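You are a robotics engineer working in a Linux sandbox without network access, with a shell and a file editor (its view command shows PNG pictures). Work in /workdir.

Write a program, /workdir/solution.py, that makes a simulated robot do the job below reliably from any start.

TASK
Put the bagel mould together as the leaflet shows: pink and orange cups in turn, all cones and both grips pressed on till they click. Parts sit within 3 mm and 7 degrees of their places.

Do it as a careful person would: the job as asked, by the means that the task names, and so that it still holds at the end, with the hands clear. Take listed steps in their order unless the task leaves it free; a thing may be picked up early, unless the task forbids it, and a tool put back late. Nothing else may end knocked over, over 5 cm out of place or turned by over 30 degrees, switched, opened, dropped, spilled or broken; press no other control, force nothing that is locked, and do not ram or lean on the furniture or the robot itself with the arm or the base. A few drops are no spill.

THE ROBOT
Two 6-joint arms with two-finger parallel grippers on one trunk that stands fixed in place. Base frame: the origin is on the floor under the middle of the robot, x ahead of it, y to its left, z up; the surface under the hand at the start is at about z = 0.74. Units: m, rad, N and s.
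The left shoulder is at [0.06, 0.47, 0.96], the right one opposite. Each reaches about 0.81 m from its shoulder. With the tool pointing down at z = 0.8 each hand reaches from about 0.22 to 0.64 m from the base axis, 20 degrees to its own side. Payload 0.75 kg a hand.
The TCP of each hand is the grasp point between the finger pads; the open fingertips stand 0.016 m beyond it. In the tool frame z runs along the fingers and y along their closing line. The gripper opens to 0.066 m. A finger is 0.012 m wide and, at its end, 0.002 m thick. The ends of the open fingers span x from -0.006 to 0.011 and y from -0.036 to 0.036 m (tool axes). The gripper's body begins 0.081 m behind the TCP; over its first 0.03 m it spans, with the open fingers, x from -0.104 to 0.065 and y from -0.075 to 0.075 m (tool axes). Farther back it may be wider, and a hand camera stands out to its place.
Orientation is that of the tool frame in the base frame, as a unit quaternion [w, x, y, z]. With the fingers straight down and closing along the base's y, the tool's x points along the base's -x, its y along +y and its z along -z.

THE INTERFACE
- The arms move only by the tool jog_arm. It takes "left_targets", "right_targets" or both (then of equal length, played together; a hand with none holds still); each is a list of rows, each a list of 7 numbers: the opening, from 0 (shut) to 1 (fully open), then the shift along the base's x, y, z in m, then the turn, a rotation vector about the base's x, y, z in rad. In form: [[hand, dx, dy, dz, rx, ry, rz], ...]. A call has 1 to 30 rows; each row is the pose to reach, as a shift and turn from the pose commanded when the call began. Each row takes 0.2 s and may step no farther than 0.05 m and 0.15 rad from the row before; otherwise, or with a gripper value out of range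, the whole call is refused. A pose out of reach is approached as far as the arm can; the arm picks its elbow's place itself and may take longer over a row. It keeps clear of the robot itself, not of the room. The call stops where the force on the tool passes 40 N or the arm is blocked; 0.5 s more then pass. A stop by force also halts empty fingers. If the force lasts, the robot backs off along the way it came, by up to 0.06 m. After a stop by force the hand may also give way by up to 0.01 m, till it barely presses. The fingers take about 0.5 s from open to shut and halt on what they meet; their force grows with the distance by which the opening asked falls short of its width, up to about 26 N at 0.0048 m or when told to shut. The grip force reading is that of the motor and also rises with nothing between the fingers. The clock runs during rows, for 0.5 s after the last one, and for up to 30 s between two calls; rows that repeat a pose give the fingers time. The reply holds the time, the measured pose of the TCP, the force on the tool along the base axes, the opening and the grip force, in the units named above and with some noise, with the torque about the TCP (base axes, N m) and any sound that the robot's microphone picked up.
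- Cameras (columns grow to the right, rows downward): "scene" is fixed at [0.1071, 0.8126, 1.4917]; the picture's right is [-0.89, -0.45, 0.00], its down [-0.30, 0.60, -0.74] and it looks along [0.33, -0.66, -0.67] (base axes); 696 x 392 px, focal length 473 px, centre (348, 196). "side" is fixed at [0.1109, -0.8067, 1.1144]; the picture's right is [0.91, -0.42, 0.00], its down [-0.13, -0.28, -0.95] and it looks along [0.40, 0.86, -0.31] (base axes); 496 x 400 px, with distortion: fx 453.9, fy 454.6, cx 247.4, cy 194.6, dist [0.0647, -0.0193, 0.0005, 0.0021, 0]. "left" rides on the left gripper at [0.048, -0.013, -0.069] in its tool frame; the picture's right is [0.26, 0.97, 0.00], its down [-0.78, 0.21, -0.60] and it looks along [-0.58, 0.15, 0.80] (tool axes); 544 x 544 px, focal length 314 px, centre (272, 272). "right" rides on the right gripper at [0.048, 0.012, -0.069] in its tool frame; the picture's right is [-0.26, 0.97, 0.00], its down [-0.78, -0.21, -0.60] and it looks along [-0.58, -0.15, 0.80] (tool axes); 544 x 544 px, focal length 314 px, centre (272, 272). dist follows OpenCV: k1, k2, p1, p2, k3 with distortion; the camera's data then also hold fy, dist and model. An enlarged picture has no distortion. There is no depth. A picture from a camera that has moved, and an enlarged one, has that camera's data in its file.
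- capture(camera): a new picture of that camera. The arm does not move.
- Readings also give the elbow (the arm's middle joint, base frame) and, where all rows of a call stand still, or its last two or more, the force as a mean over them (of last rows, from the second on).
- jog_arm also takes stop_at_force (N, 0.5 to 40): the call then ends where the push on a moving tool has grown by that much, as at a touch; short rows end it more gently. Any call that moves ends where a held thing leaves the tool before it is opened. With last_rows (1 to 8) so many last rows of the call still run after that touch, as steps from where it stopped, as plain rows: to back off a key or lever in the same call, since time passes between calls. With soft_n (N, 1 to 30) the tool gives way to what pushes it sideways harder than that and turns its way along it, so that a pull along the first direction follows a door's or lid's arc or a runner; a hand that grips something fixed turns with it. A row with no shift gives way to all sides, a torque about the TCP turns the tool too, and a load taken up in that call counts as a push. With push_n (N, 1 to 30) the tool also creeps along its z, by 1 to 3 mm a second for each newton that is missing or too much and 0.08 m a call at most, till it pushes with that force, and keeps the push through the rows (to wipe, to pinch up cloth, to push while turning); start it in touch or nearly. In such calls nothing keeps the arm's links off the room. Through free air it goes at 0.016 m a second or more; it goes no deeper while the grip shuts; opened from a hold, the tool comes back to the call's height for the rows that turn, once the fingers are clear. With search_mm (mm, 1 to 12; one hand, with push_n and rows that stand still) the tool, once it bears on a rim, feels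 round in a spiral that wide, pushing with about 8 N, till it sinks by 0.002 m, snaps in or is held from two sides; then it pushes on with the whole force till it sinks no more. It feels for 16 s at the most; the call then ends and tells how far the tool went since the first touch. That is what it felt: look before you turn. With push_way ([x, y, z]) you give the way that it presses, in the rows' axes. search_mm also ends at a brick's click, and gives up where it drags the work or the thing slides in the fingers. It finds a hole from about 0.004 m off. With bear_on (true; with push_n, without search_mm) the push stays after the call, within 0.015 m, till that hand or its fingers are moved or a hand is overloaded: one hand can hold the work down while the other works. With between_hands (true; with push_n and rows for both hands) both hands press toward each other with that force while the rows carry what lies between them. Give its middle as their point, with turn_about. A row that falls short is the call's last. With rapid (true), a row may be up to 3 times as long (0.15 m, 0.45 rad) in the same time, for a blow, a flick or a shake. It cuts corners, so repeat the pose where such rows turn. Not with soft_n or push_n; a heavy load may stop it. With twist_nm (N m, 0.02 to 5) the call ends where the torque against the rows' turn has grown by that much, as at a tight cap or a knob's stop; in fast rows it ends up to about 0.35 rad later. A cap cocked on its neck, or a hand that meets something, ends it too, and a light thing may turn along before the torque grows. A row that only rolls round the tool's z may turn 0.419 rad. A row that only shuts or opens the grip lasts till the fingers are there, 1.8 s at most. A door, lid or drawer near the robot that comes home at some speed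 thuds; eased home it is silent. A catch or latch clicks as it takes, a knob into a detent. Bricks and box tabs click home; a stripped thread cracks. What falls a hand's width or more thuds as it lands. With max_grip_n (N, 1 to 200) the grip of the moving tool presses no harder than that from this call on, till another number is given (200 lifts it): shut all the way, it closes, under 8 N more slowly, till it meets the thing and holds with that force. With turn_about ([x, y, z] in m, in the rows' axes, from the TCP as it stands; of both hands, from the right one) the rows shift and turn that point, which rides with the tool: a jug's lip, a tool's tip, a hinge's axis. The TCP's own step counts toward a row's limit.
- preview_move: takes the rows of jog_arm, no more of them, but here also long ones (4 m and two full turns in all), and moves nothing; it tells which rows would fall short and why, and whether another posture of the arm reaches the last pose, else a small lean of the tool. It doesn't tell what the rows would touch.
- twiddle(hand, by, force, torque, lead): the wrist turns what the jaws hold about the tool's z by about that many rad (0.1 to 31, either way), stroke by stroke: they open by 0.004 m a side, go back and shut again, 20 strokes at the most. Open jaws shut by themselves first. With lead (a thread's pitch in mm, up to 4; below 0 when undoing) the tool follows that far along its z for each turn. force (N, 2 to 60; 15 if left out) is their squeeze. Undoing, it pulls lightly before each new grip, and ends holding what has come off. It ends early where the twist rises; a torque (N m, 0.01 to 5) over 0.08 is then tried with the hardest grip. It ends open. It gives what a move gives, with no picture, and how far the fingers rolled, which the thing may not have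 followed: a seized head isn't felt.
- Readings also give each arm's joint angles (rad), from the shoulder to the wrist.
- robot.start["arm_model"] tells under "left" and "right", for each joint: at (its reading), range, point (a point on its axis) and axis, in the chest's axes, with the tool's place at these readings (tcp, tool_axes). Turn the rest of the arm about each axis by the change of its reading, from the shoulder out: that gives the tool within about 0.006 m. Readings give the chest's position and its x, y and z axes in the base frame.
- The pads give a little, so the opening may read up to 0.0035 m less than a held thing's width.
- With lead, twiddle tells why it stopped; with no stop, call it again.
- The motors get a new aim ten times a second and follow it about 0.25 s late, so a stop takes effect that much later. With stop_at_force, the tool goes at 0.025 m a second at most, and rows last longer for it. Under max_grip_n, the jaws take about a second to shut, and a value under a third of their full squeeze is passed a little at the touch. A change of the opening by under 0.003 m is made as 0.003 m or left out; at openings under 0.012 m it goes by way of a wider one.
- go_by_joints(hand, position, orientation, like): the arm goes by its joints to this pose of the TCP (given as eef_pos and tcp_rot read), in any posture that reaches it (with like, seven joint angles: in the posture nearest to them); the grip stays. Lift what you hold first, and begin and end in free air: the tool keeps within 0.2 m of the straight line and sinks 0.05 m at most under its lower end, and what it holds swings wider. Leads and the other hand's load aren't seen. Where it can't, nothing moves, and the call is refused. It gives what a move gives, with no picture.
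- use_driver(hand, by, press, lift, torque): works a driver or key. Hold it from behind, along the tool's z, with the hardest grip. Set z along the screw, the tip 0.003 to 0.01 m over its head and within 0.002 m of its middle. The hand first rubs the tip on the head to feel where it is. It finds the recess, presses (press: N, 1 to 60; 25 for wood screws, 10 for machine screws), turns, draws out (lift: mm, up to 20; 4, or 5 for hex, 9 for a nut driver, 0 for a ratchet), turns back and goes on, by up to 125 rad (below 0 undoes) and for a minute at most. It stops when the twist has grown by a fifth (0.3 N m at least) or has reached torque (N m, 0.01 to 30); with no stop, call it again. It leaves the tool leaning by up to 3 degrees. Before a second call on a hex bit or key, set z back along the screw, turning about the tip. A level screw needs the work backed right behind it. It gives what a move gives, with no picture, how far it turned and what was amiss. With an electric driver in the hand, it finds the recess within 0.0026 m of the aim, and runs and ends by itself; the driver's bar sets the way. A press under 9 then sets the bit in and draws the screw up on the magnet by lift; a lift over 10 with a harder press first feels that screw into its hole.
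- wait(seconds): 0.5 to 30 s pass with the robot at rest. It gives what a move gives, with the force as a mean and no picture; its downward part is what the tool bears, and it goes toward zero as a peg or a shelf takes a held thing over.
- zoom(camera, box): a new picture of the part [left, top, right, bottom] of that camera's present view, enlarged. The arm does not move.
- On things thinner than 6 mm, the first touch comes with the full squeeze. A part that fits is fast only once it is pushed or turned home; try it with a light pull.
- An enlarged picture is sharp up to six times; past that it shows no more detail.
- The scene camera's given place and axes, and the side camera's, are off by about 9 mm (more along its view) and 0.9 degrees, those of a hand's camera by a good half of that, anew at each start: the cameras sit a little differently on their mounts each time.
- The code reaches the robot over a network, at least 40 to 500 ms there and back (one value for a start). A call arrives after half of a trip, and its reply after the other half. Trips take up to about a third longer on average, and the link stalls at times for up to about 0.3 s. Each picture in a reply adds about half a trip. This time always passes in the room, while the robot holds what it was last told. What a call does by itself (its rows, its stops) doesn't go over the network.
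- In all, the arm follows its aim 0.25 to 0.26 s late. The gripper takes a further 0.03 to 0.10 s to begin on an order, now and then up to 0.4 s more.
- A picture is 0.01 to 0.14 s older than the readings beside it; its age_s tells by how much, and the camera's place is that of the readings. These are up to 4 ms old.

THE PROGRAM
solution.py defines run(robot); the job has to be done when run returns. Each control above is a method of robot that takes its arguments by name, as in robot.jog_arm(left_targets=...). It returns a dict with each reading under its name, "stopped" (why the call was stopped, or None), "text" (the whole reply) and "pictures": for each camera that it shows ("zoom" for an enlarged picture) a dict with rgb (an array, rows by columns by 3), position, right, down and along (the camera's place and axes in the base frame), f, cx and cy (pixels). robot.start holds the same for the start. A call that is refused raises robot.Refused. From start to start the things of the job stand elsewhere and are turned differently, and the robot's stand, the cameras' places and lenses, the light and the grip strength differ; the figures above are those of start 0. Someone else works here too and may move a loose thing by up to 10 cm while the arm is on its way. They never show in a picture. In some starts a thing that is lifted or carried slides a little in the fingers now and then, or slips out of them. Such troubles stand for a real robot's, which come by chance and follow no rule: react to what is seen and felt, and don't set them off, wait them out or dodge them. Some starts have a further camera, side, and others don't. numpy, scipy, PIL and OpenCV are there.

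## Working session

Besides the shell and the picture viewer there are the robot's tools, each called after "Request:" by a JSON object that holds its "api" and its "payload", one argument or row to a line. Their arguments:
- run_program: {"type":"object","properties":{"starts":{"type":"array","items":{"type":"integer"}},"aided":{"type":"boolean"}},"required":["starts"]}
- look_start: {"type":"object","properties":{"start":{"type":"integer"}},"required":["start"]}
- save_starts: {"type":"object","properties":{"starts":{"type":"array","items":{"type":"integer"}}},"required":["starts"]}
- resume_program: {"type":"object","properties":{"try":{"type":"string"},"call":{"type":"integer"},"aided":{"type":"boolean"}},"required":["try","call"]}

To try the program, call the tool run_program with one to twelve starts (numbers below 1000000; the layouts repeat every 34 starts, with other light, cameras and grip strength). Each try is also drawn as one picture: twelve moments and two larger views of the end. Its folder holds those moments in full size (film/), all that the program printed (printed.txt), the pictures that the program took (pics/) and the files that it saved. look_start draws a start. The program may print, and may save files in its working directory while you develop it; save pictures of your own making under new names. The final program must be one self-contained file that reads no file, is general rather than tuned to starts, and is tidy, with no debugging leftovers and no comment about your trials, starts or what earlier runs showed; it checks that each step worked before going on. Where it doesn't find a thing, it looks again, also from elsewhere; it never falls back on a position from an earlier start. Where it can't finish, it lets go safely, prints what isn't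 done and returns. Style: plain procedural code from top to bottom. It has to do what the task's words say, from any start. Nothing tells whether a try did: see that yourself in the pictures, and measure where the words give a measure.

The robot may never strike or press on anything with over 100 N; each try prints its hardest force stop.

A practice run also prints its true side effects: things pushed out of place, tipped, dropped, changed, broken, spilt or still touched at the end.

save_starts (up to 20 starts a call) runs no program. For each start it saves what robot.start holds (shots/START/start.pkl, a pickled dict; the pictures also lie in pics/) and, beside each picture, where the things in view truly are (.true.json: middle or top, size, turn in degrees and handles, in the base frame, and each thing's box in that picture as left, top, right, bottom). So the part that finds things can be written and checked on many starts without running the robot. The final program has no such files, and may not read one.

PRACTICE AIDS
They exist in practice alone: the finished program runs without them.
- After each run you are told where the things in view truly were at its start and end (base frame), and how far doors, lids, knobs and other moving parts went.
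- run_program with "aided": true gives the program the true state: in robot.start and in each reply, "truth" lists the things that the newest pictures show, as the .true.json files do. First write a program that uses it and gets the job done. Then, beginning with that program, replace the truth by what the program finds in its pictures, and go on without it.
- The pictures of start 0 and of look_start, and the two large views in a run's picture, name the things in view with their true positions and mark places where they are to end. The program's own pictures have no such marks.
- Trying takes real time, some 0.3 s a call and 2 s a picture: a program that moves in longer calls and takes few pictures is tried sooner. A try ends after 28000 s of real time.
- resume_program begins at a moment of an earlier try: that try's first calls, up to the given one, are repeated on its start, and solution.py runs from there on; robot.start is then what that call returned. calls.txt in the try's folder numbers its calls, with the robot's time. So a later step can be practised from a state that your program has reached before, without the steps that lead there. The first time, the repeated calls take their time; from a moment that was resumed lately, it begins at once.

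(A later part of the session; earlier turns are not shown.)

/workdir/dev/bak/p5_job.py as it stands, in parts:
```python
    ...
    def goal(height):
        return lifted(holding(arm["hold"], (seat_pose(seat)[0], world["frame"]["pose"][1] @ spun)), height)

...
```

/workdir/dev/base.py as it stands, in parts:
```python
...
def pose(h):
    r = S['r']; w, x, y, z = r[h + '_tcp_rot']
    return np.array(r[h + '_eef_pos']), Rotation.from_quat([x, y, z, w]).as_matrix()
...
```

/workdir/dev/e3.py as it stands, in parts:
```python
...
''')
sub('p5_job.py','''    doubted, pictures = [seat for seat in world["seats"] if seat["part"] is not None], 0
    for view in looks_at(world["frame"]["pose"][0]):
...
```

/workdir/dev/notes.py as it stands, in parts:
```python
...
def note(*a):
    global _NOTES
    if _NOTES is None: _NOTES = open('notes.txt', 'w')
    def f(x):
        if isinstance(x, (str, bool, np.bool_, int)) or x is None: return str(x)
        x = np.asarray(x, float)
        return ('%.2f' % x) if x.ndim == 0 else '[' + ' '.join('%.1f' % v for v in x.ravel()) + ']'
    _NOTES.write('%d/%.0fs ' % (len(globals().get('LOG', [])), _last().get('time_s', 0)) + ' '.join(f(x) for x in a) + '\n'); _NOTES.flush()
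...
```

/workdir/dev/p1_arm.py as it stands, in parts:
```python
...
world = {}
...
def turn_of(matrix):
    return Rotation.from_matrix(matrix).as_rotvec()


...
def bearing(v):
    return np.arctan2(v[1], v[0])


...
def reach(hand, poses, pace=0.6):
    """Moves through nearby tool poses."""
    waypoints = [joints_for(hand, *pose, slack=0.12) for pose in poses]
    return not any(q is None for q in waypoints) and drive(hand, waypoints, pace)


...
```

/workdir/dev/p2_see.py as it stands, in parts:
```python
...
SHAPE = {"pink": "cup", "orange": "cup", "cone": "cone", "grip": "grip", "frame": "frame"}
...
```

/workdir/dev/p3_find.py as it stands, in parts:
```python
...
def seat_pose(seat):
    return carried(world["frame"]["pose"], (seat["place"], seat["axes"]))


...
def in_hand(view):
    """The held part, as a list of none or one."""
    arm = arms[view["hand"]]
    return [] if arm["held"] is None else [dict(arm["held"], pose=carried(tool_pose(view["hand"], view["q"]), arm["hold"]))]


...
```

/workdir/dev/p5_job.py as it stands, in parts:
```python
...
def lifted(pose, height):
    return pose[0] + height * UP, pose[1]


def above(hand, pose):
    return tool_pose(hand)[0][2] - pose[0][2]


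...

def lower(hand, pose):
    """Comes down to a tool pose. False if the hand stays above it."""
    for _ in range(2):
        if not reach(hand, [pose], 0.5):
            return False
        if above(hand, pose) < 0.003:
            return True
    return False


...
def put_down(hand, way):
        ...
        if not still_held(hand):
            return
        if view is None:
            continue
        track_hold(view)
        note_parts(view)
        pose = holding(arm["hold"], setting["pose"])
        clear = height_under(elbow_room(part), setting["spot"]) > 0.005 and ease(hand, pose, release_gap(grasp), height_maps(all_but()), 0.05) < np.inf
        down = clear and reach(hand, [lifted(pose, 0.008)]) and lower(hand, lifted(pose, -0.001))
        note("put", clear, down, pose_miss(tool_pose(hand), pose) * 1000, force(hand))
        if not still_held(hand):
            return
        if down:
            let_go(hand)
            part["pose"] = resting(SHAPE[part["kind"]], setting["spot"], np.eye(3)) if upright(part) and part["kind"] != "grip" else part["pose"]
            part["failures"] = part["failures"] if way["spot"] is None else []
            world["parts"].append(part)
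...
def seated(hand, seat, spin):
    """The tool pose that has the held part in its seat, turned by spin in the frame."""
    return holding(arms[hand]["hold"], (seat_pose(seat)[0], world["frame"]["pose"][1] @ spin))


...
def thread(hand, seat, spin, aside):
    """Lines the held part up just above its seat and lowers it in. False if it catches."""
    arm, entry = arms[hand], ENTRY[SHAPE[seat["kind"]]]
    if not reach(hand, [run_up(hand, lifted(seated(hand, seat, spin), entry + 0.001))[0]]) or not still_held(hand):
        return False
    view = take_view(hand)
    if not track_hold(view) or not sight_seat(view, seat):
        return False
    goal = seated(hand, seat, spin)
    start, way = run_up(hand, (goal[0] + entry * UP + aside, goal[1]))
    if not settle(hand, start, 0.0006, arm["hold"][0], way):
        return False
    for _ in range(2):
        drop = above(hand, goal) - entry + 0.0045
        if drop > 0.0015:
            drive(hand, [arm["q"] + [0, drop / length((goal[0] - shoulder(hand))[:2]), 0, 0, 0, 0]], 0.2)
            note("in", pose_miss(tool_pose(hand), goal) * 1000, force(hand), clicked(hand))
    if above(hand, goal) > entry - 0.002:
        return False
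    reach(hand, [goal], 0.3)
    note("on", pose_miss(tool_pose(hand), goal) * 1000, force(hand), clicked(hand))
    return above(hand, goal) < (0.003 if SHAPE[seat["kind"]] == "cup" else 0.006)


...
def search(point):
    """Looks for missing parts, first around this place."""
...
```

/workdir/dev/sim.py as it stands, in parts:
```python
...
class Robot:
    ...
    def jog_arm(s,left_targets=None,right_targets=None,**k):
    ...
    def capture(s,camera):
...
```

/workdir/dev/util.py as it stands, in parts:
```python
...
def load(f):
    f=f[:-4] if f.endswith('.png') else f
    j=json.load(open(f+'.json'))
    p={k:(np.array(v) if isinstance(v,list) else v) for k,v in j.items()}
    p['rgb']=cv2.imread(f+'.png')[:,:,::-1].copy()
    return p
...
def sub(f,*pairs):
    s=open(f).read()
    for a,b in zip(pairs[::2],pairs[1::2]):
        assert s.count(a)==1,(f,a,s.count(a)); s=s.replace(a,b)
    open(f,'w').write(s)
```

View /workdir/v/a.jpg

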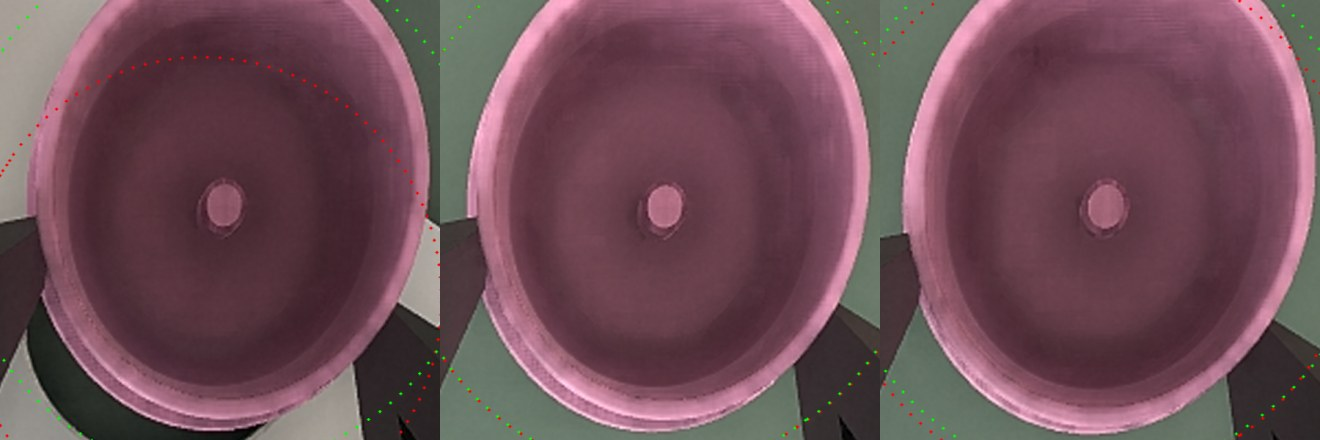

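```bash
cd /workdir/dev; cat > x13.py <<'E'
import sys,glob,re,numpy as np
for f in sorted(glob.glob('/workdir/runs/01[0-9]_*/notes.txt')):
    kind=None; touched=False; n=0
    for l in open(f):
        if ' PLAN ' in l: kind=l.split()[2]; plan=l; touched=False; n=0
        if ' in [' in l or ' put ' in l: touched=True
        if ' hold ' in l and not touched:
            n+=1
            x=np.array([float(v) for v in re.search(r'\[(.*?)\]',l).group(1).split()])
            mount='mount' in plan
            if (np.linalg.norm(x[:3])>3.3 or abs(x[3:]).max()>100) and (mount or n>1): print(f.split('/')[-2],kind,re.search(r'\(.*?\)',plan).group(0),'look',n,l.strip())
E
python3 x13.py; grep -h "left the tool" ../runs/0*/hang.txt ../runs/0*/notes.txt ../runs/0*/printed.txt | head; cat guard.py devtools.py notes.py ev.py
```

```text
011_start0 pink (0.058, 0.45, 0.0) look 1 137/292s hold [3.5 2.6 -1.7 -21.4 -91.2 80.3] 0.49 0.80
011_start10 orange (0.058, 0.25, 0.0) look 2 55/135s hold [-0.6 -0.7 3.6 20.3 25.1 28.5] 0.34 0.82
011_start10 pink (0.058, 0.45, 0.0) look 1 143/264s hold [-1.8 0.0 -2.3 -8.9 469.5 -115.3] 0.72 0.77
011_start10 pink (0.058, 0.45, 0.0) look 2 144/264s hold [0.0 -0.1 -0.1 -13.1 9.3 -108.1] 0.75 0.77
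011_start10 pink (0.058, 0.45, 0.0) look 3 146/268s hold [0.1 -0.1 -0.3 -14.6 -0.5 -105.9] 0.76 0.77
011_start10 pink (0.058, 0.45, 0.0) look 1 162/291s hold [0.4 1.1 2.3 -12.4 157.4 46.2] 0.51 0.81
011_start13 pink (0.058, 0.62, 0.0) look 3 85/198s hold [-0.4 0.9 0.7 -17.3 157.5 -25.4] 0.72 0.80
011_start13 orange (0.058, 0.45, 0.0) look 1 216/415s hold [0.1 0.2 -0.5 52.6 -455.2 -11.9] 0.87 0.78
011_start13 orange (0.058, 0.25, 0.0) look 1 256/480s hold [-0.3 0.1 0.4 33.7 108.1 -41.1] 0.90 0.79
011_start15 pink (0.058, 0.25, 0.0) look 1 56/136s hold [0.3 -0.3 0.1 -7.4 -297.1 -16.0] 0.81 0.82
011_start15 pink (0.058, 0.25, 0.0) look 2 58/139s hold [-1.3 0.3 -0.5 16.8 432.8 -18.5] 0.94 0.80
011_start15 pink (0.058, 0.25, 0.0) look 1 79/167s hold [0.1 -0.2 1.3 -4.1 -313.9 -29.2] 0.88 0.80
011_start15 pink (0.058, 0.45, 0.0) look 1 145/242s hold [-0.8 0.1 3.2 0.8 8.2 -2.1] 0.94 0.79
011_start15 orange (0.058, 0.25, 0.0) look 1 210/319s hold [-0.9 0.2 -0.3 23.4 139.0 -29.4] 0.95 0.79
011_start20 pink (0.058, 0.72, 0.0) look 1 118/217s hold [-1.6 -0.2 -0.1 -4.9 148.8 23.6] 0.96 0.78
011_start20 pink (0.058, 0.72, 0.0) look 1 143/256s hold [0.7 -0.5 -0.1 -8.8 158.5 -32.0] 0.90 0.80
011_start20 orange (0.058, 0.72, 0.0) look 2 232/379s hold [0.9 -0.2 0.2 28.9 -186.2 -61.3] 0.85 0.78
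011_start24 pink (0.058, 0.72, 0.0) look 1 80/199s hold [0.4 -0.4 1.9 -14.5 302.9 49.0] 0.86 0.80
011_start24 orange (0.058, 0.45, 0.0) look 2 173/355s hold [-0.0 0.2 -1.9 -28.8 464.4 -88.2] 0.82 0.77
011_start28 pink (0.058, 0.25, 0.0) look 1 69/164s hold [0.4 -0.4 -0.8 -20.2 -221.8 -93.3] 0.93 0.79
011_start28 pink (0.058, 0.62, 0.0) look 1 200/338s hold [-2.2 0.5 4.4 -17.3 -8.0 -66.6] 0.44 0.81
011_start28 orange (0.058, 0.25, 0.0) look 1 245/397s hold [-0.3 -0.1 -0.8 17.3 181.6 -53.2] 0.89 0.79
011_start28 cone (0.0135, 0.7, 0.0) look 2 294/464s hold [-0.2 -0.1 5.0 0.2 81.6 -13.2] 0.95 0.68
011_start32 orange (0.058, 0.25, 0.0) look 1 164/276s hold [-0.7 -0.2 -0.4 13.7 137.0 -71.9] 0.80 0.79
011_start33 pink (0.058, 0.25, 0.0) look 1 95/216s hold [-6.3 -0.2 6.0 10.9 -220.5 -126.2] 0.70 0.79
011_start33 pink (0.058, 0.25, 0.0) look 2 97/219s hold [4.4 0.8 -3.7 -2.4 146.2 -21.6] 0.69 0.79
011_start7 pink (0.058, 0.25, 0.0) look 2 99/217s hold [-0.3 -0.0 -0.9 24.0 175.9 -51.3] 0.88 0.79
011_start7 orange (0.058, 0.25, 0.0) look 1 146/283s hold [-2.7 -0.2 -0.9 14.2 163.8 -70.4] 0.89 0.77
012_start11 orange (0.058, 0.72, 0.0) look 1 217/453s hold [-1.3 0.6 5.5 0.0 0.0 -0.1] 0.44 0.81
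012_start4 orange (0.058, 0.45, 0.0) look 1 202/415s hold [-1.1 -0.1 3.6 4.3 0.4 -0.4] 0.63 0.80
012_start5 orange (0.058, 0.45, 0.0) look 1 199/360s hold [0.4 -0.1 3.4 2.2 -0.6 -2.0] 0.82 0.81
012_start5 orange (0.058, 0.62, 0.0) look 1 221/393s hold [-0.9 -0.2 4.3 2.5 13.0 0.8] 0.78 0.78
012_start58 orange (0.058, 0.45, 0.0) look 1 147/274s hold [-1.8 0.1 4.2 3.3 10.9 1.4] 0.95 0.81
012_start8 pink (0.058, 0.62, 0.0) look 1 80/169s hold [12.6 -1.1 -0.2 -0.6 -0.8 -0.4] 0.53 0.84
012_start8 cone (0.0135, 0.25, 0.0) look 1 398/647s hold [3.4 0.1 -0.7 -10.0 -61.0 -11.5] 0.80 0.59
012_start9 orange (0.058, 0.62, 0.0) look 1 167/295s hold [-1.6 -0.1 3.4 1.5 12.4 1.5] 0.77 0.77
import faulthandler as _fh, sys as _sys
_fh.dump_traceback_later(LIMIT_S, exit=True, file=open('hang.txt', 'w'))
import pickle as _pk, time as _tm
LOG = []
class _Spy:
    def __init__(self, robot):
        self._r = robot; self.start = robot.start; self.Refused = robot.Refused; self.n = 0
    def __getattr__(self, name):
        f = getattr(self._r, name)
        def g(**kw):
            t = _tm.time(); r = f(**kw); self.n += 1
            e = {k: v for k, v in r.items() if k != 'pictures'}
            e['pictures'] = {c: {k: v for k, v in p.items() if k != 'rgb'} for c, p in r['pictures'].items()}
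            e['real'] = _tm.time() - t
            LOG.append((name, kw, e))
            return r
        return g
_run = run
def run(robot):
    _pk.dump({k: v for k, v in robot.start.items() if k != 'pictures'}, open('start.pkl', 'wb'))
    t = _tm.time(); spy = _Spy(robot)
    try:
        _run(spy)
    finally:
        _pk.dump(LOG, open('log.pkl', 'wb'))
        print('real', round(_tm.time() - t), 'in calls', round(sum(e[2]['real'] for e in LOG)), 'calls', len(LOG), 'cpu', round(_tm.process_time()))
_NOTES = None
def _last():
    return next((e[2] for e in globals().get('LOG', [])[::-1] if 'left_force' in e[2]), {})
def force(hand): return _last().get(hand + '_force', [0, 0, 0])
def note(*a):
    global _NOTES
    if _NOTES is None: _NOTES = open('notes.txt', 'w')
    def f(x):
        if isinstance(x, (str, bool, np.bool_, int)) or x is None: return str(x)
        x = np.asarray(x, float)
        return ('%.2f' % x) if x.ndim == 0 else '[' + ' '.join('%.1f' % v for v in x.ravel()) + ']'
    _NOTES.write('%d/%.0fs ' % (len(globals().get('LOG', [])), _last().get('time_s', 0)) + ' '.join(f(x) for x in a) + '\n'); _NOTES.flush()
def chosen_seats(): return world['seats']
import pickle,glob,sys
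for d in sorted(glob.glob('/workdir/runs/%s*'%sys.argv[1])):
    L=pickle.load(open(d+'/log.pkl','rb'))
    print(d.split('/')[-1],[(i+1,r.get('heard') or str(r['stopped'])[:70]) for i,(n,kw,r) in enumerate(L) if r.get('heard') or r.get('stopped')])
```

```bash
cd /workdir; grep -l "search_mm" dev/*.py dev/bak/*/* runs/*/solution.py 2>/dev/null | head; grep -l "push_n" dev/*.py runs/*/solution.py | head; ls runs | tr '\n' ' '; du -sh runs; df -h /workdir | tail -1
```

```text
003_start0 004_start0 005_start12 005_start24 005_start6 006_start0 006_start12 006_start27 006_start6 007_start0 007_start10 007_start12 007_start14 007_start18 007_start25 007_start27 007_start3 007_start30 007_start6 008_start12 008_start3 009_start12 009_start18 009_start27 009_start3 009_start30 009_start6 010_start12 010_start18 010_start27 010_start30 010_start6 011_start0 011_start10 011_start13 011_start15 011_start2 011_start20 011_start24 011_start28 011_start31 011_start32 011_start33 011_start7 012_start1 012_start11 012_start16 012_start17 012_start19 012_start21 012_start22 012_start4 012_start5 012_start58 012_start8 012_start9 1.8G	runs
/dev/vda        252G  3.5G   78G   5% /
```

```bash
cd /workdir; cat > solution.py <<'E'
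import numpy as np
def run(robot):
    s = robot.start
    hand = min(("left", "right"), key=lambda h: s[h + "_finger_gap"])
    print(hand, s[hand + "_eef_pos"], s[hand + "_force"], s[hand + "_finger_gap"], s["time_s"])
    r = robot.jog_arm(**{hand + "_targets": [[0.0] * 7] * 3}, push_n=16, search_mm=3, push_way=[0, 0, -1])
    print(r["text"])
    print(np.array(r[hand + "_eef_pos"]) - s[hand + "_eef_pos"])
    r = robot.jog_arm(**{hand + "_targets": [[0.0] * 7] * 3})
    print(np.array(r[hand + "_eef_pos"]) - s[hand + "_eef_pos"], r[hand + "_force"], r.get("heard"))
    robot.capture(camera=hand)
E
```

```text
(no output)
```

Request:
{"api": "resume_program", "payload": {
  "try": "012_start5",
  "call": 513
}}

```text
start 5: the program ran to its end; ended at 816 s after 3 calls; force stops 0; side effects: mould grip0 is still touched; picture: runs/013_start5/film.png
truly, at the start (base frame, m): mould frame middle [0.515, -0.036, 0.753], turned 101.0 degrees; pink ring cup middle [0.329, 0.395, 0.754], turned 153.0 degrees; orange ring cup middle [0.503, 0.426, 0.754], turned 161.0 degrees; pink ring cup middle [0.406, 0.24, 0.754], turned 134.0 degrees; orange ring cup middle [0.303, 0.266, 0.754], turned 99.0 degrees; pink ring cup middle [0.58, 0.24, 0.754], turned 120.0 degrees; orange ring cup middle [0.325, 0.129, 0.754], turned 153.0 degrees; centre cone middle [0.471, -0.504, 0.748], turned -125.0 degrees; centre cone middle [0.3, -0.499, 0.748], turned -51.0 degrees; centre cone middle [0.641, -0.241, 0.748], turned -175.0 degrees; centre cone middle [0.371, -0.349, 0.748], turned 112.0 degrees; centre cone middle [0.31, -0.268, 0.748], turned 59.0 degrees; centre cone middle [0.435, -0.314, 0.748], turned 60.0 degrees; end grip middle [0.344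, -0.087, 0.748], turned 149.0 degrees; end grip middle [0.572, -0.353, 0.748], turned 96.0 degrees
truly, at the end (base frame, m): mould frame middle [0.519, -0.038, 0.753], turned 101.0 degrees; pink ring cup middle [0.462, 0.037, 0.757], turned -151.0 degrees; orange ring cup middle [0.478, -0.046, 0.757], turned 47.0 degrees; pink ring cup middle [0.56, -0.03, 0.757], turned -165.0 degrees; orange ring cup middle [0.545, 0.053, 0.757], turned -132.0 degrees; pink ring cup middle [0.492, -0.128, 0.757], turned 11.0 degrees; orange ring cup middle [0.576, -0.112, 0.757], turned 117.0 degrees; centre cone middle [0.478, -0.046, 0.765], turned 116.0 degrees; centre cone middle [0.462, 0.037, 0.765], turned -115.0 degrees; centre cone middle [0.576, -0.112, 0.765], turned 3.0 degrees; centre cone middle [0.492, -0.128, 0.765], turned -28.0 degrees; centre cone middle [0.545, 0.053, 0.765], turned 51.0 degrees; centre cone middle [0.56, -0.03, 0.765], turned -20.0 degrees; end grip middle [0.541, -0.18, 0.774], turned 100.0 degrees; end grip middle [0.572, -0.353, 0.748], turned 96.0 degrees; leaflet middle [0.762, 0.029, 0.873], turned -87.0 degrees
right [0.5445, -0.177, 0.7859] [-1.6, -0.8, 9.0] 0.0191 798.0
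time_s: 814.8
left_eef_pos: [0.36, 0.4711, 1.0195]
left_tcp_rot: [0.026, -0.002, 1.0, -0.001]
left_force: [1.0, 0.1, -0.5]
left_mean force: [1.31, -0.05, -0.23]
left_wrist_torque: [-0.03, -0.01, 0.0]
left_finger_gap: 0.0254
left_grasp_force: 0.0
left_joint angles: [-0.005, -0.216, 0.0, 1.944, 0.002, 1.363, -0.002]
left_elbow: [0.0541, 0.47, 1.266]
right_eef_pos: [0.5449, -0.1782, 0.7856]
right_tcp_rot: [-0.001, -0.068, 0.998, 0.017]
right_force: [10.4, 7.8, 10.9]
right_mean force: [0.55, 0.4, 9.64]
right_wrist_torque: [-0.09, 0.18, -0.01]
right_finger_gap: 0.0191
right_grasp_force: 26.2
right_joint angles: [0.531, 0.962, 0.0, 0.942, 0.033, 1.229, 0.384]
right_elbow: [0.301, -0.3281, 1.0829]
right joints allow a turn about the tool's z of: [2.618, -3.316]
the right tool went since the first touch: [0.0004, -0.0011, -0.0001]
chest position: [0.0001, 0.0, 0.9599]
chest axes: [[1.0, 0.0, 0.0001], [0.0, 1.0, -0.0002], [-0.0001, 0.0002, 1.0]]
[ 0.0004 -0.0012 -0.0003]
[-1.0e-04 -2.1e-03 -4.0e-04] [6.3, 5.3, 10.4] None
```

```bash
cd /workdir/dev; mkdir -p bak/r012; cp p*.py bak/r012/; python3 - <<'E'
from util import sub
sub('p5_job.py',"""def lower(hand, pose):
    \"\"\"Comes down to a tool pose. False if the hand stays above it.\"\"\"
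    for _ in range(2):
        if not reach(hand, [pose], 0.5):
            return False
        if above(hand, pose) < 0.003:
            return True
    return False
""","""def lower(hand, pose, within=0.003):
    \"\"\"Comes down to a tool pose. False if the hand stays farther above it than this.\"\"\"
    for _ in range(2):
        if not reach(hand, [pose], 0.5):
            return False
        if above(hand, pose) < 0.003:
            break
    return above(hand, pose) < within
""")
sub('p5_job.py',"lower(hand, lifted(pose, -0.001))","lower(hand, lifted(pose, -0.001), 0.008)")
sub('p5_job.py',"""(0.003 if SHAPE[seat["kind"]] == "cup" else 0.006)""","""(0.003 if SHAPE[seat["kind"]] == "cup" else 0.007)""")
sub('p5_job.py',"""    goal = seated(hand, seat, spin)
    start, way""","""    goal = seated(hand, seat, spin)
    note("AIM", seat["kind"], hand, *["%.2f" % v for v in np.r_[in_hand(view)[0]["pose"][0] * 1000, seat_pose(seat)[0] * 1000, turn_of(in_hand(view)[0]["pose"][1] @ (world["frame"]["pose"][1] @ spin).T) * 1000, bearing(goal[1][:, 0]), bearing(world["frame"]["pose"][1][:, 0])]])
    start, way""")
E
./build.sh 4000 p1_arm.py p2_see.py p3_find.py p4_plan.py p5_job.py notes.py; python3 -c "import ast;ast.parse(open('../solution.py').read())"; python3 - <<'E'
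import pickle,glob
for d in sorted(glob.glob('/workdir/runs/0*/log.pkl')):
    L=pickle.load(open(d,'rb'))
    t=[r['truth'] for n,k,r in L if 'truth' in r and r['truth']]
    if t: print(d,len(L),len(t)); last=t[len(t)//2]
print(last[:3])
E
```

```text
/workdir/runs/006_start0/log.pkl 103 103
/workdir/runs/006_start12/log.pkl 104 104
/workdir/runs/006_start27/log.pkl 103 103
/workdir/runs/006_start6/log.pkl 103 103
/workdir/runs/007_start0/log.pkl 59 59
/workdir/runs/007_start10/log.pkl 59 59
/workdir/runs/007_start12/log.pkl 70 70
/workdir/runs/007_start14/log.pkl 61 61
/workdir/runs/007_start18/log.pkl 72 72
/workdir/runs/007_start25/log.pkl 66 66
/workdir/runs/007_start27/log.pkl 70 70
/workdir/runs/007_start3/log.pkl 71 71
/workdir/runs/007_start30/log.pkl 76 76
/workdir/runs/007_start6/log.pkl 66 66
[{'name': 'mould frame', 'centre': [0.495, -0.069, 0.753], 'size': [0.32, 0.184, 0.026], 'yaw': -90.0, 'tilt': 0, 'foot_top_z': [0.74, 0.766]}, {'name': 'pink ring cup', 'centre': [0.323, 0.176, 0.754], 'size': [0.063, 0.063, 0.029], 'yaw': -25.0, 'tilt': 0, 'foot_top_z': [0.74, 0.769]}, {'name': 'orange ring cup', 'centre': [0.531, 0.184, 0.754], 'size': [0.063, 0.063, 0.029], 'yaw': 179.0, 'tilt': 0, 'foot_top_z': [0.74, 0.769]}]
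```

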